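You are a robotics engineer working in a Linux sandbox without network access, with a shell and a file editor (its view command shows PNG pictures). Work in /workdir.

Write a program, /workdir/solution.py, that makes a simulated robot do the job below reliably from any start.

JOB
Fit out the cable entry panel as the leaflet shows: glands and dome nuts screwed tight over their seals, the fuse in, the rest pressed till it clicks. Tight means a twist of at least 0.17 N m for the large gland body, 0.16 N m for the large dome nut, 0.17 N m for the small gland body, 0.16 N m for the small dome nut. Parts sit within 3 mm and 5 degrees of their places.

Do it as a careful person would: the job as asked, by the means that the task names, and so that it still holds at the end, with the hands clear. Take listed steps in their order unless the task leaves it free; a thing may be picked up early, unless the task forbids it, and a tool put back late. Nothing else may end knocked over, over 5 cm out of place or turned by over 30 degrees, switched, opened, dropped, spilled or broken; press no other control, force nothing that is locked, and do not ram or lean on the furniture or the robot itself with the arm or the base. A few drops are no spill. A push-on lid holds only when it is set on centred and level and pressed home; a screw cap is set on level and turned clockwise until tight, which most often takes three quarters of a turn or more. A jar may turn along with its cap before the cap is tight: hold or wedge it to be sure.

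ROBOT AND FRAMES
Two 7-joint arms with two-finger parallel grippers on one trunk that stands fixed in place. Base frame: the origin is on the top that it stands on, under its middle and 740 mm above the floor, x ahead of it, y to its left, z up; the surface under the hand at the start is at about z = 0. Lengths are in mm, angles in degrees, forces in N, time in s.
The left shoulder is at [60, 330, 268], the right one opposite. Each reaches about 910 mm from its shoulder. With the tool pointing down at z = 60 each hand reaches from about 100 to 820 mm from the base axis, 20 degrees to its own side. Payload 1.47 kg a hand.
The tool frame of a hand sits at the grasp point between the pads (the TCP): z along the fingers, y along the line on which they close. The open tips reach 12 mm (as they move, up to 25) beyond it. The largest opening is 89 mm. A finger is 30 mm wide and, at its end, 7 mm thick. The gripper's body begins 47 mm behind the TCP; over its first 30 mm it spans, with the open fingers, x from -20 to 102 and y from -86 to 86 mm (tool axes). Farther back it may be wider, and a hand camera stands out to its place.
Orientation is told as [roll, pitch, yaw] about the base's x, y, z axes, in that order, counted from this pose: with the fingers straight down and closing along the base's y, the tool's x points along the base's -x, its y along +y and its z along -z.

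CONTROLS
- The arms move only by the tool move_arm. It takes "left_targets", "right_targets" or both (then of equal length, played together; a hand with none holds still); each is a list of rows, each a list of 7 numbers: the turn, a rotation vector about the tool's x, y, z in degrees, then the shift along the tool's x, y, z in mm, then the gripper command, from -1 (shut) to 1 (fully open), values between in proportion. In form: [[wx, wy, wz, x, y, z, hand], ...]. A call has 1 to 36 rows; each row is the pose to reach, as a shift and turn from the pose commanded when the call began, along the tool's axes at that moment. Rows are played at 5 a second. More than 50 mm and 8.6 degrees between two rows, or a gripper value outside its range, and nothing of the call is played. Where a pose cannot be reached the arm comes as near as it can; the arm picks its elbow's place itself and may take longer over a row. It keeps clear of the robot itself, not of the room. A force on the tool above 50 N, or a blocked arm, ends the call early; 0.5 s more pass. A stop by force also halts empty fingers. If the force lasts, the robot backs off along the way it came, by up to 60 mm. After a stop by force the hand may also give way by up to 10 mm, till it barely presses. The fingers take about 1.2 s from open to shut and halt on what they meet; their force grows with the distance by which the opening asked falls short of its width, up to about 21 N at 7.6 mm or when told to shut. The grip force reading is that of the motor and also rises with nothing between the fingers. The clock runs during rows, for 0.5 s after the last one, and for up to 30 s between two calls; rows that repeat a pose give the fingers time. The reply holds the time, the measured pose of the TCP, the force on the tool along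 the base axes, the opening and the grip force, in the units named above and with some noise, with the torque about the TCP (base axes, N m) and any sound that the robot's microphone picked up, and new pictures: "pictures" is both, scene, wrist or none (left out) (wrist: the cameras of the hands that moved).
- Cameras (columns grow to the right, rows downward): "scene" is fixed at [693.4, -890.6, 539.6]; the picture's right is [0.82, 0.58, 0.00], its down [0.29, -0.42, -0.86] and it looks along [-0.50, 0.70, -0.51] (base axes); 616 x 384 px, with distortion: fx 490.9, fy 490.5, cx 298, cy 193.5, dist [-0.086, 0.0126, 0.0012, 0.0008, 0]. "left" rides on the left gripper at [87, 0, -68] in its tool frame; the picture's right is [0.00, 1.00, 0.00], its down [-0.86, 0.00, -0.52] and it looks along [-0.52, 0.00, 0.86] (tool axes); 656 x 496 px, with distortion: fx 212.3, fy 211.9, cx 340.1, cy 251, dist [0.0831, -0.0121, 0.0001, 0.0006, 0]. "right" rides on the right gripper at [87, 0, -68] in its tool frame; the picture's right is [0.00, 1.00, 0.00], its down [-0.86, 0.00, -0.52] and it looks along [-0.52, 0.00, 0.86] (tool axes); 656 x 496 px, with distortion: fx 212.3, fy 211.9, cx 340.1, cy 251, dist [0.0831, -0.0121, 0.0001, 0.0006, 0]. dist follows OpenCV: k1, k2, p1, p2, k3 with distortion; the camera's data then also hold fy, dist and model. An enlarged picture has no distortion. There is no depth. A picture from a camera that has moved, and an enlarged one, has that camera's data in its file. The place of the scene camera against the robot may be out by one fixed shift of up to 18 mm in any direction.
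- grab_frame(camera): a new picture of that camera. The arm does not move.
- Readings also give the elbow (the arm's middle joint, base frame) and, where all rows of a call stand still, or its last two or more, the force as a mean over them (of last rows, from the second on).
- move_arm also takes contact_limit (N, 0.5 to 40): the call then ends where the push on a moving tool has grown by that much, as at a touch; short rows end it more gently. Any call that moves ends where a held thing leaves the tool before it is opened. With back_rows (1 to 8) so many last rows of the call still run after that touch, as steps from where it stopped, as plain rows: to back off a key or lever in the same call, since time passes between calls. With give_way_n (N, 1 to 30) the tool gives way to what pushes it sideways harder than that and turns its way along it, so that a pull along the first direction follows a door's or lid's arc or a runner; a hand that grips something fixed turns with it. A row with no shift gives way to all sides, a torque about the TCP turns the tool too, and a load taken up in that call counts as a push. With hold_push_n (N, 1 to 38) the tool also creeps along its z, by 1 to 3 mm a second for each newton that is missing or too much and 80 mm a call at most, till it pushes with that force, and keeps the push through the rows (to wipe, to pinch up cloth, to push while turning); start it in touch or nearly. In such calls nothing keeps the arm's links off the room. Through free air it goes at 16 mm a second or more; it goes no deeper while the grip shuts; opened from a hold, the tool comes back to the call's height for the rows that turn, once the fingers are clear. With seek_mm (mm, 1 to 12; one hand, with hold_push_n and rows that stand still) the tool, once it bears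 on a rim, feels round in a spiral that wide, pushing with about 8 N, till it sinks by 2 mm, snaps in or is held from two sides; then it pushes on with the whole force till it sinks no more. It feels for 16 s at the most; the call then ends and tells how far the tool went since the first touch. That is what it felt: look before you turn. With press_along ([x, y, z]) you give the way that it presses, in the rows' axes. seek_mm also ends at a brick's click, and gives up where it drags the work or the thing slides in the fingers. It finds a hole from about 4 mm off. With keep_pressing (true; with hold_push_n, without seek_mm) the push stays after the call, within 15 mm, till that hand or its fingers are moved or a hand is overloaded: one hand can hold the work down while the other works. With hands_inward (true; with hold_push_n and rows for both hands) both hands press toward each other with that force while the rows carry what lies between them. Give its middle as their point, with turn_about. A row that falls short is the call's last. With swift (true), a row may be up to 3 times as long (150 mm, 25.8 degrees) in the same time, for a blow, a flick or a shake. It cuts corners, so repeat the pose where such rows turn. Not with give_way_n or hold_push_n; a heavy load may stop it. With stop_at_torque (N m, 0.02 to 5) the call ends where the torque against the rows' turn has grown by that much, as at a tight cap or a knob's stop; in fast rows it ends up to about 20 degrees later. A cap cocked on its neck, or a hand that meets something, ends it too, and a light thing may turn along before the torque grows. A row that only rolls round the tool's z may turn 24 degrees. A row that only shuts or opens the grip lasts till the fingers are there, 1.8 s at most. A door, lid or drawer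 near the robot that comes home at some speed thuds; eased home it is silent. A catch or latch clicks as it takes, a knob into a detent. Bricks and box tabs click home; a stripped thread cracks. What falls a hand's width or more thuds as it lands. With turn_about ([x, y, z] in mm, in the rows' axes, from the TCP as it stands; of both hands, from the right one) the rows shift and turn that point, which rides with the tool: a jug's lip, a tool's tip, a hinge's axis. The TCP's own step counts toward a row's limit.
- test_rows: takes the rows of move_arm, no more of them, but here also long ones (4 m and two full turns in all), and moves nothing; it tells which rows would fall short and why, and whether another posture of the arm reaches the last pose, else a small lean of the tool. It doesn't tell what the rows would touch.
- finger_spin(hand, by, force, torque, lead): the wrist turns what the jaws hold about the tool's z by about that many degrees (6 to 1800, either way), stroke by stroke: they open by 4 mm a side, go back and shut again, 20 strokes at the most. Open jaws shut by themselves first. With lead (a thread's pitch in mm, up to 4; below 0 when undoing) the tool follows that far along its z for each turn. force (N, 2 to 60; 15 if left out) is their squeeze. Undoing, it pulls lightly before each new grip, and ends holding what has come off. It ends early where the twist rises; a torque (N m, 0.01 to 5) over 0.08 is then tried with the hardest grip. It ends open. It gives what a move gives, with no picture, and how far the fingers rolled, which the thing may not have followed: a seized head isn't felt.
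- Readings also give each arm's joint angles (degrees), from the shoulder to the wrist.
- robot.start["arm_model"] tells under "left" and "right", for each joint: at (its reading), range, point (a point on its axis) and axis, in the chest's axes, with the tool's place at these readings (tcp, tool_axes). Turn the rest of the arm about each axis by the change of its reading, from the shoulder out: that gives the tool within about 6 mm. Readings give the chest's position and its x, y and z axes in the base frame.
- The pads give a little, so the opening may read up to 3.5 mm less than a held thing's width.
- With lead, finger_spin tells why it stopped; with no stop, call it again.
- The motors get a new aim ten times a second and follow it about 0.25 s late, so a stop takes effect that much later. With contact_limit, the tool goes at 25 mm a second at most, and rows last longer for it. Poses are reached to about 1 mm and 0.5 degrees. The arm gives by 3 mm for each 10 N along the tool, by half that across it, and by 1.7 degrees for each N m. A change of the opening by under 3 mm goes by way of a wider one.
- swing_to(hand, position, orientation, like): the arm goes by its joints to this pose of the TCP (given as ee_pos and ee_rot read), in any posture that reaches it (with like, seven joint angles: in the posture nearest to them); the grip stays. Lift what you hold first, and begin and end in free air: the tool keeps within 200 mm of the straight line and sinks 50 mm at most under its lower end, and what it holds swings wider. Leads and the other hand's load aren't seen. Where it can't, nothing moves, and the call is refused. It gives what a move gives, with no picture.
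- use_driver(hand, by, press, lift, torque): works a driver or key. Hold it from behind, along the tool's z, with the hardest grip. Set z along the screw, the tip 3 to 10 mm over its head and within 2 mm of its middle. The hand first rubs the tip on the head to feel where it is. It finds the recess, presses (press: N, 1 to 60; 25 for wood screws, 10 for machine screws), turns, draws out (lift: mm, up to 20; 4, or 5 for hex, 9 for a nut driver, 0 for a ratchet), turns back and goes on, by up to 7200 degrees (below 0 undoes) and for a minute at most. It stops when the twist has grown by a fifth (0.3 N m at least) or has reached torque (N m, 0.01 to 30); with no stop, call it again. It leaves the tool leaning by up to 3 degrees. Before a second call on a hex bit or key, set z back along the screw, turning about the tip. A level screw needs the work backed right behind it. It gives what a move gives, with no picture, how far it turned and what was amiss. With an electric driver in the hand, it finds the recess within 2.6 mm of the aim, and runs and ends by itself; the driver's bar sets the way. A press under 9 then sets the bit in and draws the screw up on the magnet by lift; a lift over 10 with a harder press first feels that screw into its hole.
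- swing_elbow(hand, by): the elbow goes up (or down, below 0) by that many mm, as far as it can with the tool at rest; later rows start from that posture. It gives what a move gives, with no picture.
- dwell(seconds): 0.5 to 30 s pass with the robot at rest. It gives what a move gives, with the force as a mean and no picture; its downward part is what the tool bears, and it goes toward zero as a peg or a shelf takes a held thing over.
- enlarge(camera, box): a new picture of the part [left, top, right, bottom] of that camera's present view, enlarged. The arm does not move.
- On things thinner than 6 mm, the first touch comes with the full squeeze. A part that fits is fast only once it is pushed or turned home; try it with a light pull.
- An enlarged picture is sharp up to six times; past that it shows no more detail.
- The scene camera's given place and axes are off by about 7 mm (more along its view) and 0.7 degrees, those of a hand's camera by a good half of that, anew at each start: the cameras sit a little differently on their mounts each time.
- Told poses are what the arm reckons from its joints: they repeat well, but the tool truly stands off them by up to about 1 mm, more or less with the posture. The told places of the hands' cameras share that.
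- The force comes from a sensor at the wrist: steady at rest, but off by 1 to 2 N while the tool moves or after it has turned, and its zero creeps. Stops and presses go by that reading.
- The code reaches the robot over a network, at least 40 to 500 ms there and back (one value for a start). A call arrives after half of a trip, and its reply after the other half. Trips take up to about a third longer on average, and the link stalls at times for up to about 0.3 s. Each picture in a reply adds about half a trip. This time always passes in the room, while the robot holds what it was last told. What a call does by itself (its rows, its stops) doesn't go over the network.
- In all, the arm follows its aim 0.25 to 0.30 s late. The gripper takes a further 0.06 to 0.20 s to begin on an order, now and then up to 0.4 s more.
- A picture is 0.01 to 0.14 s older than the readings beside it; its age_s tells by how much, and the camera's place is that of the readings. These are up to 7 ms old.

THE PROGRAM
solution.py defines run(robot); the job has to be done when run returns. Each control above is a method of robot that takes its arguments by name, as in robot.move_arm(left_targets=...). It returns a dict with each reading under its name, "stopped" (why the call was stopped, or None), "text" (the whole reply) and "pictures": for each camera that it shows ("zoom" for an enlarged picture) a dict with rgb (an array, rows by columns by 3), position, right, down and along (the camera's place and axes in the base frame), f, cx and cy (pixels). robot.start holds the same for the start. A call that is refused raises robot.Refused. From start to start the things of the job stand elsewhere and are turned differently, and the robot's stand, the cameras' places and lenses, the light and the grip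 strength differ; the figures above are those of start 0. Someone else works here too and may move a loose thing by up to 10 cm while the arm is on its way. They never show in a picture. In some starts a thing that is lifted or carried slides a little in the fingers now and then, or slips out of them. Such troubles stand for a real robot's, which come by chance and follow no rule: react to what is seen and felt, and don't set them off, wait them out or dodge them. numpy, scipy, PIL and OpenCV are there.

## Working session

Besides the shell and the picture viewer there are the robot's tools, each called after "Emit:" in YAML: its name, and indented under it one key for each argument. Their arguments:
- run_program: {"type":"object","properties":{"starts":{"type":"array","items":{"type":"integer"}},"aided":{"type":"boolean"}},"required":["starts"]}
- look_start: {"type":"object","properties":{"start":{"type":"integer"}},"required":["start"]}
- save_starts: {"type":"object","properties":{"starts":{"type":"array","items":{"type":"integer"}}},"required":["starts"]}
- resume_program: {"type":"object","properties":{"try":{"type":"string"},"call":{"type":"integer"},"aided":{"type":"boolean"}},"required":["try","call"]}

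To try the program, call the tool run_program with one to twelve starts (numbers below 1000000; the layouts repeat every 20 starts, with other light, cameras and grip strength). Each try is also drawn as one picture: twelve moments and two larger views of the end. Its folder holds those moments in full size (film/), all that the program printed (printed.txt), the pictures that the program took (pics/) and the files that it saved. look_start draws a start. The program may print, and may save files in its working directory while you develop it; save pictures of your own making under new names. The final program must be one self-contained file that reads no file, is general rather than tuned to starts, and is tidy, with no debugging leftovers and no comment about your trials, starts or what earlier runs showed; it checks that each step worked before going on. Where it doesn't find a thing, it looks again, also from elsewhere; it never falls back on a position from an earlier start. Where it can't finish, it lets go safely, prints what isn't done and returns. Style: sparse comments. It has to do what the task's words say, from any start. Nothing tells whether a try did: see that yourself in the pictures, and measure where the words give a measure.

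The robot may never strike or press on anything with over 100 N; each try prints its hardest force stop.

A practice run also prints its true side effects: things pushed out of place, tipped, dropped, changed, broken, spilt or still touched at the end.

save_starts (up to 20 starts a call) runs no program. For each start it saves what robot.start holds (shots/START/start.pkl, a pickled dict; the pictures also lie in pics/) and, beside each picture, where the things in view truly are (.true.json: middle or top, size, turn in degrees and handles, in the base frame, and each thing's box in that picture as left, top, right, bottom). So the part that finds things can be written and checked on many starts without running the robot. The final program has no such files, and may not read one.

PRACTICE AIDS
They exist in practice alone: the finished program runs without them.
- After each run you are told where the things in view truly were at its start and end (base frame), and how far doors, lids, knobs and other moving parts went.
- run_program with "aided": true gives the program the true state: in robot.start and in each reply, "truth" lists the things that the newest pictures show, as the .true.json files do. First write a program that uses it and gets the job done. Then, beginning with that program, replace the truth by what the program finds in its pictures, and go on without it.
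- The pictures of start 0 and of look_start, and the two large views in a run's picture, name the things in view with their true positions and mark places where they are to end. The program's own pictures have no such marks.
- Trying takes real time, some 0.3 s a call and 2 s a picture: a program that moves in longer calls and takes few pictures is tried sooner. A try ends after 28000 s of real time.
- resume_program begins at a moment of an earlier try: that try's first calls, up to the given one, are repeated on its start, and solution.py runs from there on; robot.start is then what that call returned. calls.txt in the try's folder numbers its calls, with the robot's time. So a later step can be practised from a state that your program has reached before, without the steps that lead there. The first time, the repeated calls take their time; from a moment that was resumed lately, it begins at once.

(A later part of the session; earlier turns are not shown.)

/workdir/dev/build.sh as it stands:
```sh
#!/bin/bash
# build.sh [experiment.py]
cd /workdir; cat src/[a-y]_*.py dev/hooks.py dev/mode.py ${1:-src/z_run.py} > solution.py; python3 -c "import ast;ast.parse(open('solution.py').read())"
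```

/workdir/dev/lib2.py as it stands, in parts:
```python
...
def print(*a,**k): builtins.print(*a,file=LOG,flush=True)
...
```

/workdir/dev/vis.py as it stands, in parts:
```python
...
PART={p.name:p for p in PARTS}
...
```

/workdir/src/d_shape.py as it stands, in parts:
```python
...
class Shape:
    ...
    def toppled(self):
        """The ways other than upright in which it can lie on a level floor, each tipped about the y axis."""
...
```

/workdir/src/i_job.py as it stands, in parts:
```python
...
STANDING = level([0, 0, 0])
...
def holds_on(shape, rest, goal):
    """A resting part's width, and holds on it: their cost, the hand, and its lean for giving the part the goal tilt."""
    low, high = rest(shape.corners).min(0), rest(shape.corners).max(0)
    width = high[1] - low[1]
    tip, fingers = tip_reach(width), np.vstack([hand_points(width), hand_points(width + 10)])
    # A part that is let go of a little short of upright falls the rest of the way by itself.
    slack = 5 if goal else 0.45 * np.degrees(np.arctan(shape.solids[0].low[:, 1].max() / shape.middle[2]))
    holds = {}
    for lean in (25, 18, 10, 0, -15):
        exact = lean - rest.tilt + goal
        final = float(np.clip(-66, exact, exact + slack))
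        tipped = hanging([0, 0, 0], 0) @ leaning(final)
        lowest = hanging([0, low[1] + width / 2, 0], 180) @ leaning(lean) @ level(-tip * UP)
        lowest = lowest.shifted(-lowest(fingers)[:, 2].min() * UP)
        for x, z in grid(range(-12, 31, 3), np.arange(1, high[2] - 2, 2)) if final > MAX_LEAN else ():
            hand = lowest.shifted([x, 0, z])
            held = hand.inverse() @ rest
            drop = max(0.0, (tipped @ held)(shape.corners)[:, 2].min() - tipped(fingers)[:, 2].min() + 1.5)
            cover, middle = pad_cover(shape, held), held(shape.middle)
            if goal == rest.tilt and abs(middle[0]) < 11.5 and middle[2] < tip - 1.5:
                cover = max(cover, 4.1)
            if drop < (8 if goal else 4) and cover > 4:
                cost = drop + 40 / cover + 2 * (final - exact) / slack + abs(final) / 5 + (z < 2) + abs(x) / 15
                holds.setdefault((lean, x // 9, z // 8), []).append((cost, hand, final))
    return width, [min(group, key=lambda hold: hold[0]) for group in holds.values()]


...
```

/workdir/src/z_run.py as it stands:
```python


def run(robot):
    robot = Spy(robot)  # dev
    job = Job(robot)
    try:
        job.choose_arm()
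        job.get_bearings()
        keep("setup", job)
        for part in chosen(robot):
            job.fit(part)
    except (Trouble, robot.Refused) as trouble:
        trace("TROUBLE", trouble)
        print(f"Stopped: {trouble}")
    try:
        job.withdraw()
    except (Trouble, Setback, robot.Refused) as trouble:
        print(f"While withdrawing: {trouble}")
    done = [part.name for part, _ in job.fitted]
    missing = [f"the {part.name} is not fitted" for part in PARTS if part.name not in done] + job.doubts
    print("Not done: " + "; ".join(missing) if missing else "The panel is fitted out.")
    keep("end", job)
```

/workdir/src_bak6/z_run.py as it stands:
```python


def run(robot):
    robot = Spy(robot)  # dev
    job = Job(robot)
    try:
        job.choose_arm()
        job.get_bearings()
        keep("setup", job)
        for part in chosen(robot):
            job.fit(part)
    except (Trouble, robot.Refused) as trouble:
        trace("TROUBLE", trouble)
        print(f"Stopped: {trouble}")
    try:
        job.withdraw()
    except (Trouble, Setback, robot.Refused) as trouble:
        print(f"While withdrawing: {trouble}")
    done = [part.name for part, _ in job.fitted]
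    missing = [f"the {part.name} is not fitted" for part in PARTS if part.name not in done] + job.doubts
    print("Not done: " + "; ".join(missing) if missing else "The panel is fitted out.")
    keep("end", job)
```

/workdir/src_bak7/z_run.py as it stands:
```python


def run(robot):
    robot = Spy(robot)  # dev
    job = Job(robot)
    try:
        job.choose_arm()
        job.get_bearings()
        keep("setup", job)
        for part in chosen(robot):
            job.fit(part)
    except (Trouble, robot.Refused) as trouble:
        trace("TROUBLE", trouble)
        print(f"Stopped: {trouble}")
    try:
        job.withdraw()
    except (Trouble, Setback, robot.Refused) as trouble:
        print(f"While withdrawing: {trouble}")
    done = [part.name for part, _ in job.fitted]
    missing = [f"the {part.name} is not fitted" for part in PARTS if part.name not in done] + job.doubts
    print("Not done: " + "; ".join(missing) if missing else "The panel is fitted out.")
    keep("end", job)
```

```bash
cd /workdir/dev; sed -i 's/grid(range(-12, 31, 3), np.arange/grid(range(-11, 32, 3), np.arange/' ../src/i_job.py; cat > t41.py <<'E'
from vis import *
import re
rows=set()
for f in sorted(glob.glob('/workdir/runs/027_*/log.txt')):
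    for l in open(f):
        m=re.match(r'(\d+) NOW (.*?) \[(.*?)\] (\d+) \[(.*?)\] (\w+)',l)
        if not m: continue
        part=PART[m[2]]; c=np.array(eval(m[3])); tilt=int(m[4]); loc=eval(m[5]); sh=part.shape
        ok=False
        for r in [STANDING]+sh.toppled():
            for fl in (0,45):
                if abs(r.tilt-tilt)<6 and abs(r([0,0,sh.height/2])[2]+fl-c[2])<2.1: ok=True
        rows.add((ok,f[18:26],m[2],tilt,tuple(loc)))
print(len(rows)); [print(r) for r in sorted(rows) if not r[0]]
print('on panel',[(r[1][-3:],r[2][:10],r[3]) for r in sorted(rows) if r[0] and r[4][2]>0])
E
python3 t41.py
```

```text
62
(False, 'start182', 'fuse', 0, (124.0, 131.0, -25.0))
(False, 'start182', 'fuse cap', 0, (91.0, -32.0, 17.0))
(False, 'start184', 'fuse', 0, (150.0, 108.0, -25.0))
(False, 'start185', 'fuse', 0, (286.0, 137.0, -25.0))
(False, 'start190', 'small gland body', 19, (-16.0, 5.0, 12.0))
on panel [('180', 'fuse cap', 0), ('180', 'fuse cap', 0), ('180', 'fuse cap', 0), ('180', 'fuse holde', 0), ('181', 'mains inle', 180), ('183', 'fuse', 90), ('183', 'green indi', 0), ('184', 'fuse', 90), ('184', 'fuse holde', 0), ('184', 'green indi', 0), ('185', 'green indi', 0), ('187', 'fuse cap', 88), ('187', 'fuse holde', 0), ('187', 'large glan', 0), ('190', 'fuse cap', 90), ('191', 'fuse', 90), ('191', 'red gland ', 90)]
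```

```bash
cd /workdir; dev/build.sh dev/x5.py
```

```text
(no output)
```

Emit:
run_program:
  starts: [192,193,194,195,196,197,198,199,201,205,208,211]
  aided: true

```text
start 192: the program ran to its end; ended at 1569 s after 937 calls; force stops 0; side effects: none; picture: runs/028_start192/film.png
truly, at the start (base frame, mm): red gland seal middle [166.0, 76.0, 11.0], turned -31.0 degrees; blue gland seal middle [112.0, 88.0, 11.0], turned -70.0 degrees; fuse middle [534.0, -232.0, 20.0], turned -44.0 degrees; large gland body middle [113.0, -120.0, 16.0], turned -50.0 degrees; large dome nut middle [300.0, 26.0, 11.0], turned -52.0 degrees; small gland body middle [129.0, 17.0, 16.0], turned -7.0 degrees; small dome nut middle [202.0, 165.0, 11.0], turned -40.0 degrees; mains inlet middle [457.0, -330.0, 14.0], turned -24.0 degrees; green indicator middle [563.0, -260.0, 22.0], turned -44.0 degrees; white grommet middle [389.0, -303.0, 9.0], turned -23.0 degrees; fuse holder middle [506.0, -204.0, 20.0], turned -44.0 degrees; fuse cap middle [521.0, -291.0, 7.0], turned -58.0 degrees; leaflet middle [525.0, 57.0, 133.0], turned -56.0 degrees; parts block middle [534.0, -232.0, 8.0], turned -44.0 degrees
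truly, at the end (base frame, mm): red gland seal middle [234.0, -70.0, 66.0], turned -51.0 degrees; blue gland seal middle [281.0, -118.0, 66.0], turned -116.0 degrees; fuse middle [303.0, -175.0, 50.0], turned -27.0 degrees; large gland body middle [234.0, -70.0, 53.0], turned 116.0 degrees; large dome nut middle [234.0, -70.0, 72.0], turned -56.0 degrees; small gland body middle [281.0, -117.0, 53.0], turned 14.0 degrees; small dome nut middle [281.0, -117.0, 72.0], turned -145.0 degrees; mains inlet middle [376.0, -178.0, 43.0], turned -46.0 degrees; green indicator middle [338.0, -140.0, 43.0], turned -25.0 degrees; white grommet middle [339.0, -215.0, 47.0], turned 73.0 degrees; fuse holder middle [303.0, -175.0, 41.0], turned -27.0 degrees; fuse cap middle [303.0, -175.0, 63.0], turned -25.0 degrees; parts block middle [533.0, -232.0, 8.0], turned -44.0 degrees; leaflet middle [525.0, 57.0, 133.0], turned -56.0 degrees
large gland body: it slipped out of the fingers; trying again
large gland body: it slipped out of the fingers; trying again
large gland body: it is no longer where it was seen; trying again
large dome nut: it slipped out of the fingers; trying again
small dome nut: it slipped out of the fingers; trying again
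small dome nut: it slipped out of the fingers; trying again
mains inlet: it slipped out of the fingers; trying again
[]

start 193: the program ran to its end; ended at 1151 s after 756 calls; force stops 0; side effects: none; picture: runs/028_start193/film.png
truly, at the start (base frame, mm): red gland seal middle [269.0, -71.0, 11.0], turned -24.0 degrees; blue gland seal middle [181.0, 100.0, 11.0], turned -77.0 degrees; fuse middle [580.0, -258.0, 20.0], turned -20.0 degrees; large gland body middle [95.0, -197.0, 16.0], turned -9.0 degrees; large dome nut middle [312.0, -32.0, 11.0], turned -31.0 degrees; small gland body middle [58.0, -61.0, 16.0], turned -60.0 degrees; small dome nut middle [208.0, 154.0, 11.0], turned -47.0 degrees; mains inlet middle [293.0, -385.0, 14.0], turned -29.0 degrees; green indicator middle [618.0, -271.0, 22.0], turned -20.0 degrees; white grommet middle [570.0, -401.0, 9.0], turned -66.0 degrees; fuse holder middle [542.0, -244.0, 20.0], turned -20.0 degrees; fuse cap middle [472.0, -182.0, 7.0], turned -81.0 degrees; leaflet middle [464.0, 46.0, 133.0], turned -46.0 degrees; parts block middle [580.0, -258.0, 8.0], turned -20.0 degrees
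truly, at the end (base frame, mm): red gland seal middle [234.0, -141.0, 66.0], turned -22.0 degrees; blue gland seal middle [281.0, -188.0, 66.0], turned -120.0 degrees; fuse middle [302.0, -246.0, 50.0], turned -90.0 degrees; large gland body middle [234.0, -141.0, 53.0], turned -57.0 degrees; large dome nut middle [234.0, -141.0, 72.0], turned -131.0 degrees; small gland body middle [281.0, -188.0, 53.0], turned 3.0 degrees; small dome nut middle [281.0, -188.0, 72.0], turned 88.0 degrees; mains inlet middle [376.0, -249.0, 43.0], turned -45.0 degrees; green indicator middle [338.0, -211.0, 43.0], turned 101.0 degrees; white grommet middle [339.0, -286.0, 47.0], turned 4.0 degrees; fuse holder middle [303.0, -246.0, 41.0], turned -26.0 degrees; fuse cap middle [303.0, -246.0, 63.0], turned -77.0 degrees; parts block middle [577.0, -258.0, 8.0], turned -20.0 degrees; leaflet middle [464.0, 46.0, 133.0], turned -46.0 degrees
green indicator: it slipped out of the fingers; trying again
mains inlet: it slipped out of the fingers; trying again
fuse holder: it slipped out of the fingers; trying again
fuse: it slipped out of the fingers; trying again
[]

start 194: the program ran to its end; ended at 976 s after 602 calls; force stops 0; side effects: none; picture: runs/028_start194/film.png
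truly, at the start (base frame, mm): red gland seal middle [404.0, 441.0, 11.0], turned -130.0 degrees; blue gland seal middle [459.0, 451.0, 11.0], turned -104.0 degrees; fuse middle [231.0, -9.0, 20.0], turned -122.0 degrees; large gland body middle [295.0, 356.0, 16.0], turned -144.0 degrees; large dome nut middle [486.0, 231.0, 11.0], turned -74.0 degrees; small gland body middle [407.0, 518.0, 16.0], turned -140.0 degrees; small dome nut middle [545.0, 278.0, 11.0], turned -108.0 degrees; mains inlet middle [24.0, 104.0, 14.0], turned -82.0 degrees; green indicator middle [210.0, -43.0, 22.0], turned -122.0 degrees; white grommet middle [140.0, -87.0, 9.0], turned -156.0 degrees; fuse holder middle [253.0, 25.0, 20.0], turned -122.0 degrees; leaflet middle [558.0, 39.0, 133.0], turned -129.0 degrees; parts block middle [231.0, -9.0, 8.0], turned -122.0 degrees
truly, at the end (base frame, mm): red gland seal middle [354.0, 261.0, 66.0], turned -173.0 degrees; fuse middle [249.0, 193.0, 50.0], turned -97.0 degrees; large gland body middle [354.0, 261.0, 53.0], turned -163.0 degrees; large dome nut middle [354.0, 261.0, 72.0], turned -68.0 degrees; small gland body middle [307.0, 214.0, 53.0], turned 5.0 degrees; small dome nut middle [307.0, 214.0, 72.0], turned 28.0 degrees; mains inlet middle [246.0, 119.0, 43.0], turned -135.0 degrees; green indicator middle [284.0, 157.0, 43.0], turned -85.0 degrees; white grommet middle [209.0, 156.0, 47.0], turned -107.0 degrees; fuse holder middle [249.0, 192.0, 41.0], turned -99.0 degrees; fuse cap middle [249.0, 192.0, 63.0], turned -115.0 degrees; parts block middle [230.0, -7.0, 8.0], turned -122.0 degrees; leaflet middle [558.0, 39.0, 133.0], turned -129.0 degrees
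large gland body: it is no longer where it was seen; trying again
red gland seal: it slipped out of the fingers; trying again
blue gland seal: it slipped out of the fingers; trying again
large dome nut: it slipped out of the fingers; trying again
white grommet: it slipped out of the fingers; trying again
[]

start 195: the program ran to its end; ended at 1053 s after 755 calls; force stops 1, the hardest at 50 N; side effects: none; picture: runs/028_start195/film.png
truly, at the start (base frame, mm): red gland seal middle [479.0, 306.0, 11.0], turned -165.0 degrees; blue gland seal middle [604.0, 310.0, 11.0], turned -106.0 degrees; fuse middle [244.0, -81.0, 20.0], turned -163.0 degrees; large gland body middle [406.0, 458.0, 16.0], turned -152.0 degrees; large dome nut middle [543.0, 269.0, 11.0], turned -138.0 degrees; small gland body middle [475.0, 406.0, 16.0], turned -129.0 degrees; small dome nut middle [566.0, 447.0, 11.0], turned -93.0 degrees; mains inlet middle [309.0, 46.0, 14.0], turned -69.0 degrees; green indicator middle [206.0, -93.0, 22.0], turned -163.0 degrees; white grommet middle [103.0, 83.0, 9.0], turned -165.0 degrees; fuse holder middle [283.0, -70.0, 20.0], turned -163.0 degrees; leaflet middle [580.0, 55.0, 133.0], turned -139.0 degrees; parts block middle [244.0, -81.0, 8.0], turned -163.0 degrees
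truly, at the end (base frame, mm): red gland seal middle [354.0, 261.0, 66.0], turned -178.0 degrees; fuse middle [249.0, 193.0, 50.0], turned -48.0 degrees; large gland body middle [354.0, 261.0, 53.0], turned 17.0 degrees; large dome nut middle [354.0, 261.0, 72.0], turned 114.0 degrees; small gland body middle [307.0, 214.0, 53.0], turned 65.0 degrees; small dome nut middle [566.0, 447.0, 11.0], turned -93.0 degrees; mains inlet middle [246.0, 119.0, 43.0], turned -135.0 degrees; green indicator middle [284.0, 157.0, 44.0], turned -115.0 degrees; white grommet middle [209.0, 156.0, 47.0], turned -3.0 degrees; fuse holder middle [249.0, 192.0, 41.0], turned -136.0 degrees; fuse cap middle [249.0, 192.0, 64.0], turned -153.0 degrees; parts block middle [245.0, -80.0, 8.0], turned -162.0 degrees; leaflet middle [580.0, 55.0, 133.0], turned -139.0 degrees
blue gland seal: it slipped out of the fingers; trying again
FAIL blue gland seal the blue gland seal was not found within reach
white grommet: it slipped out of the fingers; trying again
fuse: it slipped out of the fingers; trying again
fuse: it slipped out of the fingers; trying again
fuse: it slipped out of the fingers; trying again
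fuse: it is no longer where it was seen; trying again
['the fuse cap was not heard to click home']

start 196: the program ran to its end; ended at 1217 s after 877 calls; force stops 0; side effects: none; picture: runs/028_start196/film.png
truly, at the start (base frame, mm): red gland seal middle [518.0, 308.0, 11.0], turned -147.0 degrees; blue gland seal middle [415.0, 446.0, 11.0], turned -132.0 degrees; fuse middle [209.0, -55.0, 20.0], turned -103.0 degrees; large gland body middle [314.0, 371.0, 16.0], turned -119.0 degrees; large dome nut middle [540.0, 179.0, 11.0], turned -119.0 degrees; small gland body middle [462.0, 471.0, 16.0], turned -149.0 degrees; small dome nut middle [571.0, 337.0, 11.0], turned -99.0 degrees; mains inlet middle [40.0, 80.0, 14.0], turned -86.0 degrees; green indicator middle [199.0, -94.0, 22.0], turned -103.0 degrees; white grommet middle [104.0, 129.0, 9.0], turned -121.0 degrees; fuse holder middle [218.0, -17.0, 20.0], turned -103.0 degrees; fuse cap middle [270.0, 23.0, 7.0], turned -158.0 degrees; leaflet middle [552.0, -41.0, 133.0], turned -139.0 degrees; parts block middle [209.0, -55.0, 8.0], turned -103.0 degrees
truly, at the end (base frame, mm): red gland seal middle [354.0, 261.0, 66.0], turned -160.0 degrees; blue gland seal middle [307.0, 214.0, 66.0], turned -172.0 degrees; fuse middle [249.0, 192.0, 50.0], turned -50.0 degrees; large gland body middle [354.0, 261.0, 53.0], turned 137.0 degrees; large dome nut middle [354.0, 261.0, 72.0], turned 54.0 degrees; small gland body middle [307.0, 214.0, 53.0], turned 125.0 degrees; small dome nut middle [311.0, 215.0, 73.0], turned -54.0 degrees; mains inlet middle [246.0, 119.0, 43.0], turned -135.0 degrees; green indicator middle [284.0, 157.0, 43.0], turned 104.0 degrees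; white grommet middle [209.0, 156.0, 47.0], turned -140.0 degrees; fuse holder middle [249.0, 192.0, 41.0], turned -80.0 degrees; fuse cap middle [258.0, 126.0, 63.0], turned -178.0 degrees; parts block middle [208.0, -54.0, 8.0], turned -103.0 degrees; leaflet middle [552.0, -41.0, 133.0], turned -139.0 degrees
large gland body: it slipped out of the fingers; trying again
small dome nut: it slipped out of the fingers; trying again
FAIL small dome nut the small dome nut was not found within reach
green indicator: it slipped out of the fingers; trying again
fuse holder: it slipped out of the fingers; trying again
fuse: it does not go into its place; trying again
fuse cap: it slipped out of the fingers; trying again
FAIL fuse cap the fuse cap was not found within reach
[]

start 197: the program ran to its end; ended at 1025 s after 746 calls; force stops 0; side effects: none; picture: runs/028_start197/film.png
truly, at the start (base frame, mm): red gland seal middle [505.0, 182.0, 11.0], turned -143.0 degrees; blue gland seal middle [494.0, 396.0, 11.0], turned -165.0 degrees; fuse middle [218.0, -40.0, 20.0], turned -119.0 degrees; large gland body middle [426.0, 400.0, 16.0], turned -152.0 degrees; large dome nut middle [535.0, 242.0, 11.0], turned -94.0 degrees; small gland body middle [416.0, 513.0, 16.0], turned -91.0 degrees; small dome nut middle [604.0, 398.0, 11.0], turned -110.0 degrees; mains inlet middle [115.0, 134.0, 14.0], turned -80.0 degrees; green indicator middle [199.0, -75.0, 22.0], turned -119.0 degrees; white grommet middle [130.0, -22.0, 9.0], turned -142.0 degrees; fuse holder middle [238.0, -5.0, 20.0], turned -119.0 degrees; leaflet middle [519.0, 0.0, 133.0], turned -137.0 degrees; parts block middle [218.0, -40.0, 8.0], turned -119.0 degrees
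truly, at the end (base frame, mm): red gland seal middle [354.0, 261.0, 66.0], turned -157.0 degrees; fuse middle [216.0, 95.0, 48.0], turned 168.0 degrees; large gland body middle [354.0, 261.0, 53.0], turned 17.0 degrees; large dome nut middle [354.0, 261.0, 72.0], turned -127.0 degrees; small gland body middle [307.0, 214.0, 53.0], turned 64.0 degrees; small dome nut middle [307.0, 214.0, 72.0], turned 21.0 degrees; mains inlet middle [246.0, 119.0, 43.0], turned -135.0 degrees; green indicator middle [284.0, 157.0, 43.0], turned -81.0 degrees; white grommet middle [209.0, 156.0, 47.0], turned -176.0 degrees; fuse holder middle [249.0, 192.0, 41.0], turned 31.0 degrees; fuse cap middle [146.0, 54.0, 7.0], turned -115.0 degrees; parts block middle [218.0, -39.0, 8.0], turned -118.0 degrees; leaflet middle [519.0, 0.0, 133.0], turned -137.0 degrees
red gland seal: it slipped out of the fingers; trying again
large dome nut: it slipped out of the fingers; trying again
fuse holder: it slipped out of the fingers; trying again
fuse: it slipped out of the fingers; trying again
fuse: no grip is within reach
fuse: the fingers did not close on it; trying again
fuse: no grip is within reach
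fuse: the fingers did not close on it; trying again
fuse: no grip is within reach
FAIL fuse the fuse was not found within reach
[]

start 198: the program ran to its end; ended at 1096 s after 753 calls; force stops 0; side effects: none; picture: runs/028_start198/film.png
truly, at the start (base frame, mm): red gland seal middle [285.0, 86.0, 11.0], turned -74.0 degrees; fuse middle [519.0, -166.0, 20.0], turned -52.0 degrees; large gland body middle [80.0, -140.0, 16.0], turned -45.0 degrees; large dome nut middle [300.0, -25.0, 11.0], turned 13.0 degrees; small gland body middle [100.0, -22.0, 16.0], turned -67.0 degrees; small dome nut middle [116.0, 49.0, 11.0], turned -43.0 degrees; mains inlet middle [455.0, -340.0, 14.0], turned -35.0 degrees; green indicator middle [544.0, -198.0, 22.0], turned -52.0 degrees; white grommet middle [417.0, -402.0, 9.0], turned -78.0 degrees; fuse holder middle [494.0, -135.0, 20.0], turned -52.0 degrees; fuse cap middle [484.0, -289.0, 7.0], turned -67.0 degrees; leaflet middle [486.0, 130.0, 133.0], turned -34.0 degrees; parts block middle [519.0, -166.0, 8.0], turned -52.0 degrees
truly, at the end (base frame, mm): red gland seal middle [269.0, -105.0, 66.0], turned -87.0 degrees; blue gland seal middle [317.0, -153.0, 66.0], turned -96.0 degrees; fuse middle [338.0, -211.0, 50.0], turned -81.0 degrees; large gland body middle [269.0, -105.0, 53.0], turned -133.0 degrees; large dome nut middle [269.0, -105.0, 72.0], turned 53.0 degrees; small gland body middle [317.0, -153.0, 53.0], turned 5.0 degrees; small dome nut middle [317.0, -153.0, 72.0], turned -92.0 degrees; mains inlet middle [412.0, -214.0, 43.0], turned -45.0 degrees; green indicator middle [439.0, -190.0, 11.0], turned -67.0 degrees; white grommet middle [375.0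, -250.0, 47.0], turned 41.0 degrees; fuse holder middle [338.0, -211.0, 41.0], turned -59.0 degrees; fuse cap middle [338.0, -211.0, 63.0], turned -45.0 degrees; parts block middle [518.0, -167.0, 8.0], turned -52.0 degrees; leaflet middle [486.0, 130.0, 133.0], turned -34.0 degrees
small gland body: it slipped out of the fingers; trying again
large dome nut: the fingers did not close on it; trying again
large dome nut: it slipped out of the fingers; trying again
green indicator: it slipped out of the fingers; trying again
green indicator: no grip is within reach
green indicator: no grip is within reach
FAIL green indicator the green indicator was not found within reach
fuse: it slipped out of the fingers; trying again
[]

start 199: the program ran to its end; ended at 2030 s after 1267 calls; force stops 0; side effects: none; picture: runs/028_start199/film.png
truly, at the start (base frame, mm): red gland seal middle [108.0, -30.0, 11.0], turned -61.0 degrees; blue gland seal middle [179.0, 148.0, 11.0], turned -37.0 degrees; fuse middle [551.0, -250.0, 20.0], turned -44.0 degrees; large gland body middle [288.0, 16.0, 16.0], turned -5.0 degrees; large dome nut middle [236.0, 67.0, 11.0], turned -18.0 degrees; small gland body middle [78.0, 80.0, 16.0], turned -34.0 degrees; small dome nut middle [269.0, 163.0, 11.0], turned -38.0 degrees; mains inlet middle [340.0, -305.0, 14.0], turned 7.0 degrees; green indicator middle [579.0, -278.0, 22.0], turned -44.0 degrees; white grommet middle [498.0, -356.0, 9.0], turned -8.0 degrees; fuse holder middle [522.0, -222.0, 20.0], turned -44.0 degrees; fuse cap middle [494.0, -138.0, 7.0], turned -83.0 degrees; parts block middle [551.0, -250.0, 8.0], turned -44.0 degrees; leaflet middle [529.0, 63.0, 133.0], turned -48.0 degrees
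truly, at the end (base frame, mm): red gland seal middle [234.0, -70.0, 66.0], turned -81.0 degrees; blue gland seal middle [281.0, -118.0, 66.0], turned -68.0 degrees; fuse middle [303.0, -175.0, 50.0], turned -65.0 degrees; large gland body middle [234.0, -70.0, 53.0], turned -64.0 degrees; large dome nut middle [234.0, -70.0, 72.0], turned 3.0 degrees; small gland body middle [281.0, -117.0, 53.0], turned -46.0 degrees; small dome nut middle [281.0, -117.0, 72.0], turned 96.0 degrees; mains inlet middle [332.0, -167.0, 59.0], turned -132.0 degrees; green indicator middle [338.0, -140.0, 43.0], turned -10.0 degrees; white grommet middle [339.0, -215.0, 47.0], turned -5.0 degrees; fuse holder middle [303.0, -175.0, 41.0], turned 25.0 degrees; fuse cap middle [494.0, -134.0, 7.0], turned -78.0 degrees; parts block middle [550.0, -250.0, 8.0], turned -44.0 degrees; leaflet middle [529.0, 63.0, 133.0], turned -48.0 degrees
small gland body: it slipped out of the fingers; trying again
mains inlet: it slipped out of the fingers; trying again
FAIL mains inlet the mains inlet was not found within reach
fuse holder: it slipped out of the fingers; trying again
fuse: it does not go into its place; trying again
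fuse: it does not go into its place; trying again
fuse: it does not go into its place; trying again
fuse: it does not go into its place; trying again
fuse: it does not go into its place; trying again
fuse: it does not go into its place; trying again
fuse: it does not go into its place; trying again
fuse: it does not go into its place; trying again
fuse: it does not go into its place; trying again
fuse: it does not go into its place; trying again
fuse: it does not go into its place; trying again
fuse: it does not go into its place; trying again
fuse: it does not go into its place; trying again
fuse: it does not go into its place; trying again
FAIL fuse the fuse could not be fitted
[]

start 201: the program ran to its end; ended at 1033 s after 733 calls; force stops 0; side effects: none; picture: runs/028_start201/film.png
truly, at the start (base frame, mm): red gland seal middle [474.0, 365.0, 11.0], turned -161.0 degrees; blue gland seal middle [515.0, 409.0, 11.0], turned -131.0 degrees; large gland body middle [390.0, 447.0, 16.0], turned -116.0 degrees; large dome nut middle [440.0, 196.0, 11.0], turned -76.0 degrees; small gland body middle [434.0, 508.0, 16.0], turned -105.0 degrees; small dome nut middle [447.0, 304.0, 11.0], turned -108.0 degrees; mains inlet middle [51.0, 79.0, 14.0], turned -128.0 degrees; green indicator middle [216.0, -81.0, 22.0], turned -126.0 degrees; white grommet middle [118.0, -87.0, 9.0], turned -117.0 degrees; fuse holder middle [263.0, -16.0, 20.0], turned -126.0 degrees; fuse cap middle [136.0, -17.0, 7.0], turned -109.0 degrees; leaflet middle [553.0, -17.0, 133.0], turned -130.0 degrees; parts block middle [239.0, -48.0, 8.0], turned -126.0 degrees
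truly, at the end (base frame, mm): red gland seal middle [354.0, 261.0, 66.0], turned -174.0 degrees; fuse middle [249.0, 192.0, 50.0], turned -99.0 degrees; large gland body middle [354.0, 261.0, 53.0], turned 77.0 degrees; large dome nut middle [354.0, 261.0, 72.0], turned 169.0 degrees; small gland body middle [307.0, 214.0, 53.0], turned -175.0 degrees; small dome nut middle [307.0, 214.0, 72.0], turned 144.0 degrees; mains inlet middle [246.0, 119.0, 43.0], turned -135.0 degrees; green indicator middle [284.0, 157.0, 43.0], turned 175.0 degrees; white grommet middle [209.0, 156.0, 47.0], turned 41.0 degrees; fuse holder middle [249.0, 192.0, 41.0], turned -102.0 degrees; fuse cap middle [249.0, 192.0, 63.0], turned -73.0 degrees; parts block middle [239.0, -47.0, 8.0], turned -126.0 degrees; leaflet middle [553.0, -17.0, 133.0], turned -130.0 degrees
small gland body: it slipped out of the fingers; trying again
large dome nut: it slipped out of the fingers; trying again
green indicator: it slipped out of the fingers; trying again
mains inlet: the fingers did not close on it; trying again
white grommet: it slipped out of the fingers; trying again
[]

start 205: the program ran to its end; ended at 1083 s after 587 calls; force stops 0; side effects: none; picture: runs/028_start205/film.png
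truly, at the start (base frame, mm): red gland seal middle [459.0, 378.0, 11.0], turned -120.0 degrees; blue gland seal middle [567.0, 365.0, 11.0], turned -111.0 degrees; fuse middle [187.0, -96.0, 20.0], turned -162.0 degrees; large gland body middle [375.0, 466.0, 16.0], turned -118.0 degrees; large dome nut middle [436.0, 223.0, 11.0], turned -95.0 degrees; small gland body middle [447.0, 515.0, 16.0], turned -104.0 degrees; small dome nut middle [596.0, 292.0, 11.0], turned -128.0 degrees; mains inlet middle [150.0, 170.0, 14.0], turned -129.0 degrees; green indicator middle [149.0, -108.0, 22.0], turned -162.0 degrees; white grommet middle [110.0, -6.0, 9.0], turned -118.0 degrees; fuse holder middle [225.0, -83.0, 20.0], turned -162.0 degrees; leaflet middle [548.0, 17.0, 133.0], turned -144.0 degrees; parts block middle [187.0, -96.0, 8.0], turned -162.0 degrees
truly, at the end (base frame, mm): red gland seal middle [354.0, 261.0, 66.0], turned -133.0 degrees; blue gland seal middle [567.0, 365.0, 11.0], turned -111.0 degrees; fuse middle [249.0, 193.0, 50.0], turned -124.0 degrees; large gland body middle [354.0, 261.0, 53.0], turned 77.0 degrees; large dome nut middle [354.0, 261.0, 72.0], turned -128.0 degrees; small gland body middle [343.0, 310.0, 61.0], turned -86.0 degrees; small dome nut middle [596.0, 292.0, 11.0], turned -128.0 degrees; mains inlet middle [246.0, 119.0, 43.0], turned -135.0 degrees; green indicator middle [284.0, 157.0, 43.0], turned -124.0 degrees; white grommet middle [209.0, 156.0, 47.0], turned -122.0 degrees; fuse holder middle [249.0, 192.0, 41.0], turned -123.0 degrees; fuse cap middle [249.0, 192.0, 63.0], turned -125.0 degrees; parts block middle [187.0, -95.0, 8.0], turned -161.0 degrees; leaflet middle [548.0, 17.0, 133.0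], turned -144.0 degrees
small gland body: it slipped out of the fingers; trying again
small gland body: the fingers did not close on it; trying again
small gland body: the fingers did not close on it; trying again
FAIL small gland body the small gland body was not found within reach
mains inlet: it slipped out of the fingers; trying again
[]

start 208: the program ran to its end; ended at 1491 s after 878 calls; force stops 0; side effects: none; picture: runs/028_start208/film.png
truly, at the start (base frame, mm): red gland seal middle [94.0, -12.0, 11.0], turned -25.0 degrees; blue gland seal middle [190.0, 127.0, 11.0], turned -23.0 degrees; fuse middle [465.0, -203.0, 20.0], turned -61.0 degrees; large gland body middle [301.0, -59.0, 16.0], turned -12.0 degrees; large dome nut middle [336.0, 14.0, 11.0], turned 0.0 degrees; small gland body middle [66.0, -186.0, 16.0], turned -38.0 degrees; small dome nut middle [275.0, 48.0, 11.0], turned -29.0 degrees; mains inlet middle [347.0, -415.0, 14.0], turned -31.0 degrees; green indicator middle [485.0, -238.0, 22.0], turned -61.0 degrees; white grommet middle [527.0, -279.0, 9.0], turned -65.0 degrees; fuse holder middle [446.0, -168.0, 20.0], turned -61.0 degrees; fuse cap middle [444.0, -331.0, 7.0], turned -40.0 degrees; leaflet middle [537.0, 31.0, 133.0], turned -49.0 degrees; parts block middle [465.0, -203.0, 8.0], turned -61.0 degrees
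truly, at the end (base frame, mm): red gland seal middle [253.0, -98.0, 57.0], turned -172.0 degrees; blue gland seal middle [282.0, -188.0, 66.0], turned -67.0 degrees; fuse middle [303.0, -246.0, 50.0], turned -57.0 degrees; large gland body middle [234.0, -141.0, 53.0], turned 168.0 degrees; large dome nut middle [234.0, -141.0, 72.0], turned -162.0 degrees; small gland body middle [281.0, -188.0, 53.0], turned -177.0 degrees; small dome nut middle [281.0, -188.0, 72.0], turned 145.0 degrees; mains inlet middle [376.0, -249.0, 43.0], turned -45.0 degrees; green indicator middle [338.0, -211.0, 43.0], turned -52.0 degrees; white grommet middle [339.0, -286.0, 47.0], turned -27.0 degrees; fuse holder middle [303.0, -246.0, 41.0], turned -62.0 degrees; fuse cap middle [303.0, -246.0, 63.0], turned -30.0 degrees; parts block middle [464.0, -204.0, 8.0], turned -61.0 degrees; leaflet middle [537.0, 31.0, 133.0], turned -49.0 degrees
red gland seal: it slipped out of the fingers; trying again
large dome nut: it slipped out of the fingers; trying again
large dome nut: it does not go into its place; trying again
large dome nut: it does not go into its place; trying again
large dome nut: it does not go into its place; trying again
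fuse holder: it slipped out of the fingers; trying again
white grommet: it slipped out of the fingers; trying again
[]

start 211: the program ran to its end; ended at 933 s after 627 calls; force stops 0; side effects: none; picture: runs/028_start211/film.png
truly, at the start (base frame, mm): red gland seal middle [304.0, 6.0, 11.0], turned -25.0 degrees; blue gland seal middle [124.0, 3.0, 11.0], turned -14.0 degrees; fuse middle [596.0, -211.0, 20.0], turned -23.0 degrees; large gland body middle [120.0, -171.0, 16.0], turned -29.0 degrees; large dome nut middle [357.0, 118.0, 11.0], turned -58.0 degrees; small gland body middle [87.0, -71.0, 16.0], turned -24.0 degrees; small dome nut middle [174.0, 166.0, 11.0], turned -4.0 degrees; mains inlet middle [467.0, -172.0, 14.0], turned 19.0 degrees; green indicator middle [633.0, -226.0, 22.0], turned -23.0 degrees; white grommet middle [471.0, -397.0, 9.0], turned -15.0 degrees; fuse holder middle [559.0, -195.0, 20.0], turned -23.0 degrees; fuse cap middle [531.0, -247.0, 7.0], turned -40.0 degrees; parts block middle [596.0, -211.0, 8.0], turned -23.0 degrees; leaflet middle [631.0, 10.0, 133.0], turned -51.0 degrees
truly, at the end (base frame, mm): red gland seal middle [269.0, -106.0, 66.0], turned -106.0 degrees; blue gland seal middle [317.0, -152.0, 66.0], turned -54.0 degrees; fuse middle [338.0, -211.0, 50.0], turned -12.0 degrees; large gland body middle [269.0, -105.0, 53.0], turned -73.0 degrees; large dome nut middle [269.0, -105.0, 72.0], turned -10.0 degrees; small gland body middle [317.0, -153.0, 53.0], turned 5.0 degrees; small dome nut middle [317.0, -153.0, 72.0], turned 147.0 degrees; mains inlet middle [411.0, -214.0, 43.0], turned -45.0 degrees; green indicator middle [373.0, -175.0, 43.0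], turned 175.0 degrees; white grommet middle [375.0, -250.0, 47.0], turned 47.0 degrees; fuse holder middle [338.0, -211.0, 41.0], turned -14.0 degrees; fuse cap middle [338.0, -211.0, 63.0], turned -31.0 degrees; parts block middle [593.0, -211.0, 8.0], turned -22.0 degrees; leaflet middle [631.0, 10.0, 133.0], turned -51.0 degrees
large gland body: it slipped out of the fingers; trying again
red gland seal: it slipped out of the fingers; trying again
green indicator: it slipped out of the fingers; trying again
white grommet: it slipped out of the fingers; trying again
[]
```

```bash
cd /workdir
for r in 195 196 197 198 199 205 208; do echo "== $r"; grep -E "NOW|RESULT FAIL|BUMP|wrist under" runs/028_start$r/log.txt | uniq -f1 | cut -c1-110; done; grep -c "wrist under" runs/028_*/log.txt | tr '\n' ' '; grep -h "set down" runs/028_*/log.txt | sed -E 's/.*> (-?[0-9.]+) \[(.*)\] \[(.*)\]/\1 \3/' | awk '{print $1, $2}' | sed -E 's/ .*,(.*),(.*)$/ q6=\1 q7=\2/' | sort -n | head -24 | tr '\n' ';'
```

```text
== 195
297 NOW blue gland seal [326.0,184.0,9.0] 90 [-10.0,39.0,-36.0] seen
340 RESULT FAIL blue gland seal True the blue gland seal was not found within reach
549 NOW white grommet [61.0,126.0,9.0] 180 [218.0,-108.0,-36.0] seen
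622 NOW white grommet [346.0,486.0,9.0] 0 [-238.0,-161.0,-36.0] seen
690 NOW fuse [274.0,168.0,48.0] 90 [38.0,13.0,3.0] seen
743 NOW fuse [240.0,165.0,48.0] 90 [64.0,-9.0,3.0] seen
794 NOW fuse [270.0,221.0,48.0] 90 [3.0,-27.0,3.0] seen
834 NOW fuse [287.0,246.0,48.0] 90 [-27.0,-33.0,3.0] seen
== 196
133 NOW large gland body [294.0,397.0,19.0] 90 [-139.0,-134.0,-26.0] seen
588 NOW small dome nut [311.0,215.0,73.0] 23 [-22.0,7.0,28.0] seen
722 RESULT FAIL small dome nut True the small dome nut was not found within reach
757 NOW green indicator [324.0,26.0,11.0] 81 [103.0,149.0,-34.0] seen
945 NOW fuse holder [234.0,94.0,61.0] 0 [118.0,37.0,16.0] seen
1115 NOW fuse cap [258.0,126.0,63.0] 0 [78.0,32.0,18.0] seen
1215 RESULT FAIL fuse cap True the fuse cap was not found within reach
== 197
274 NOW red gland seal [545.0,189.0,11.0] 180 [-169.0,189.0,-34.0] seen
366 NOW large dome nut [439.0,243.0,11.0] 0 [-132.0,76.0,-34.0] seen
664 NOW fuse holder [352.0,20.0,9.0] 80 [87.0,172.0,-36.0] seen
792 NOW fuse [216.0,95.0,48.0] 89 [130.0,23.0,3.0] seen
1023 RESULT FAIL fuse True the fuse was not found within reach
== 198
196 NOW small gland body [158.0,-57.0,16.0] 0 [-198.0,-40.0,-29.0] seen
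388 NOW large dome nut [300.0,-26.0,11.0] 0 [-120.0,82.0,-34.0] seen
454 NOW large dome nut [111.0,87.0,11.0] 180 [-333.0,28.0,-34.0] seen
770 NOW green indicator [440.0,-192.0,11.0] 81 [97.0,64.0,-34.0] seen
855 RESULT FAIL green indicator True the green indicator was not found within reach
948 NOW fuse [518.0,-167.0,20.0] 0 [134.0,136.0,-25.0] seen
981 NOW fuse [432.0,-146.0,3.0] 90 [59.0,90.0,-42.0] seen
== 199
205 NOW small gland body [133.0,119.0,15.0] 90 [-290.0,66.0,-30.0] seen
683 NOW mains inlet [343.0,-210.0,56.0] 61 [91.0,-18.0,11.0] seen
862 RESULT FAIL mains inlet True the mains inlet was not found within reach
900 NOW fuse holder [553.0,-123.0,9.0] 80 [178.0,192.0,-36.0] seen
1027    BUMP
2025 RESULT FAIL fuse False the fuse could not be fitted
== 205
217 NOW small gland body [346.0,299.0,61.0] 0 [-106.0,-28.0,16.0] seen
286 NOW small gland body [347.0,299.0,61.0] 0 [-107.0,-28.0,16.0] seen
573 RESULT FAIL small gland body True the small gland body was not found within reach
825 NOW mains inlet [251.0,151.0,62.0] 75 [66.0,9.0,17.0] seen
== 208
195 NOW small gland body [66.0,-186.0,16.0] 0 [-172.0,-147.0,-29.0] seen
415 NOW red gland seal [212.0,-119.0,61.0] 43 [-116.0,3.0,16.0] seen
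633 NOW large dome nut [305.0,-17.0,11.0] 0 [-122.0,141.0,-34.0] seen
1208 NOW fuse holder [318.0,-237.0,61.0] 0 [42.0,-5.0,16.0] seen
1297 NOW white grommet [441.0,-388.0,9.0] 180 [236.0,-25.0,-36.0] seen
1376 NOW white grommet [447.0,-465.0,9.0] 0 [295.0,-75.0,-36.0] seen
runs/028_start192/log.txt:0 runs/028_start193/log.txt:0 runs/028_start194/log.txt:0 runs/028_start195/log.txt:0 runs/028_start196/log.txt:0 runs/028_start197/log.txt:0 runs/028_start198/log.txt:0 runs/028_start199/log.txt:0 runs/028_start201/log.txt:0 runs/028_start205/log.txt:0 runs/028_start208/log.txt:0 runs/028_start211/log.txt:0 -75.0 q6=104.9 q7=-175.2;-75.0 q6=62.1 q7=-130.6;-75.0 q6=92.2 q7=-153.7;-75.0 q6=99.7 q7=-165.2;-75.0 q6=99.7 q7=-175.6;-74.99 q6=66.9 q7=-108.4;-74.99 q6=80.0 q7=-159.3;-74.99 q6=91.5 q7=-153.5;-71.67 q6=86.1 q7=-151.9;-67.0 q6=69.7 q7=-90.5;-66.0 q6=101.6 q7=164.5;-66.0 q6=64.3 q7=-141.7;-66.0 q6=89.4 q7=-167.7;-66.0 q6=92.3 q7=-172.0;-66.0 q6=93.3 q7=-172.6;-66.0 q6=94.6 q7=-174.9;-66.0 q6=94.7 q7=-162.0;-66.0 q6=98.8 q7=-175.1;-65.0 q6=53.9 q7=-122.7;-65.0 q6=83.8 q7=-164.7;-65.0 q6=87.6 q7=-170.7;-65.0 q6=92.2 q7=-171.2;-65.0 q6=96.6 q7=-174.3;-56.0 q6=66.9 q7=-144.7;
```

```bash
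cd /workdir; n=$(grep -n "FORCED red" runs/028_start208/log.txt | cut -d: -f1); tail -n +$n runs/028_start208/log.txt | grep -v "   move\|way to\|test:" | head -24 | cut -c1-200
```

```text
395 FORCED red gland seal
395 SETBACK red gland seal it slipped out of the fingers
395 ===== red gland seal
415 rack <[465.58,-203.4,0.0] y120.0 t0.0> 0.87
415 stock 10 [[[536.0,-274.0,0.0],0.0],[[200.0,-111.0,45.0],0.5],[[241.0,-103.0,45.0],1.1],[[516.0,-272.0,0.0],0.9],[[174.0,-619.0,0.0],1.1],[[100.0,-555.0,0.0],1.1]]
415 NOW red gland seal [212.0,-119.0,61.0] 43 [-116.0,3.0,16.0] seen
428  examine [200.24,-110.68,45.0] red gland seal 0 0.3 1.1 TRUTH e[-3.8,3.93,-5.04] foot42.0 yaw-64.0 eyaw-0.0 tilt43
436  examine [535.63,-273.69,0.0] white grommet 0 0.82 8.91 TRUTH e[0.1,-0.19,0.24] foot0.0 yaw-65.0 eyaw-0.0 tilt0
441  examine [444.31,-331.3,0.0] fuse cap 0 0.86 5.86 TRUTH e[-0.51,0.11,0.02] foot0.0 yaw-40.0 eyaw-0.0 tilt0
448  examine [515.63,-272.4,0.0] white grommet 0 0.91 10.37 TRUTH e[0.42,-0.48,-0.32] foot0.0 yaw-65.0 eyaw-0.0 tilt0
457  examine [173.61,-619.34,0.0] red gland seal 90 -0.26 -3.87 TRUTH e[-47.7,-495.22,-48.48] foot42.0 yaw-64.0 eyaw-0.0 tilt43
470  examine [240.79,-103.46,45.0] red gland seal 90 0.18 -0.18 TRUTH e[14.04,20.53,-3.5] foot42.0 yaw-64.0 eyaw-0.0 tilt43
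480  examine [99.78,-554.83,0.0] red gland seal 90 -0.25 -3.89 TRUTH e[-117.55,-425.69,-48.54] foot42.0 yaw-64.0 eyaw0.0 tilt43
486  examine [445.58,-168.75,4.0] fuse holder 0 1.0 7.12 TRUTH e[0.1,-0.0,-0.51] foot4.0 yaw-61.0 eyaw-0.0 tilt0
506    swing [65.6,-9.2,-0.6,105.1,-0.1,83.9,0.1] p[242.3,59.7,361.0] e[42.86,90.6,21.05] yaw245.0 F[0.0,0.1,-0.4] M-0.01 o0.0 q7 0.1  
518 rack <[465.58,-201.4,0.0] y120.0 t0.0> 0.81
518 stock 13 [[[216.0,-673.0,0.0],1.6],[[199.0,-648.0,0.0],1.3],[[256.0,-695.0,0.0],1.9],[[528.0,-280.0,0.0],0.0],[[245.0,-681.0,0.0],1.7]]
518 NOW red gland seal [212.0,-119.0,61.0] 43 [-116.0,3.0,16.0] seen
523  examine [443.54,-331.46,0.0] fuse cap 0 0.89 6.18 TRUTH e[-0.26,0.08,0.02] foot0.0 yaw-40.0 eyaw-0.0 tilt0
530  examine [528.49,-280.04,0.0] white grommet 0 0.57 5.28 TRUTH e[0.51,0.23,-0.12] foot0.0 yaw-65.0 eyaw-0.0 tilt0
539  examine [199.43,-647.96,0.0] red gland seal 90 -0.21 -3.52 TRUTH e[-26.99,-516.15,-48.59] foot42.0 yaw-64.0 eyaw0.0 tilt43
546  examine [445.58,-166.75,4.0] fuse holder 0 1.0 7.14 TRUTH e[0.32,-0.1,-0.47] foot4.0 yaw-61.0 eyaw-0.0 tilt0
552  inspect 0.39 <[234.37,-140.48,53.74] y-45.0 t0.0> proud -1.26 TRUTH e[22.37,-21.48,3.74] foot42.0 yaw-64.0 eyaw0.0 tilt43
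554  inspect 0.51 <[234.37,-140.47,54.52] y-45.0 t0.0> proud -0.48 TRUTH e[22.37,-21.47,4.52] foot42.0 yaw-64.0 eyaw0.0 tilt43
```

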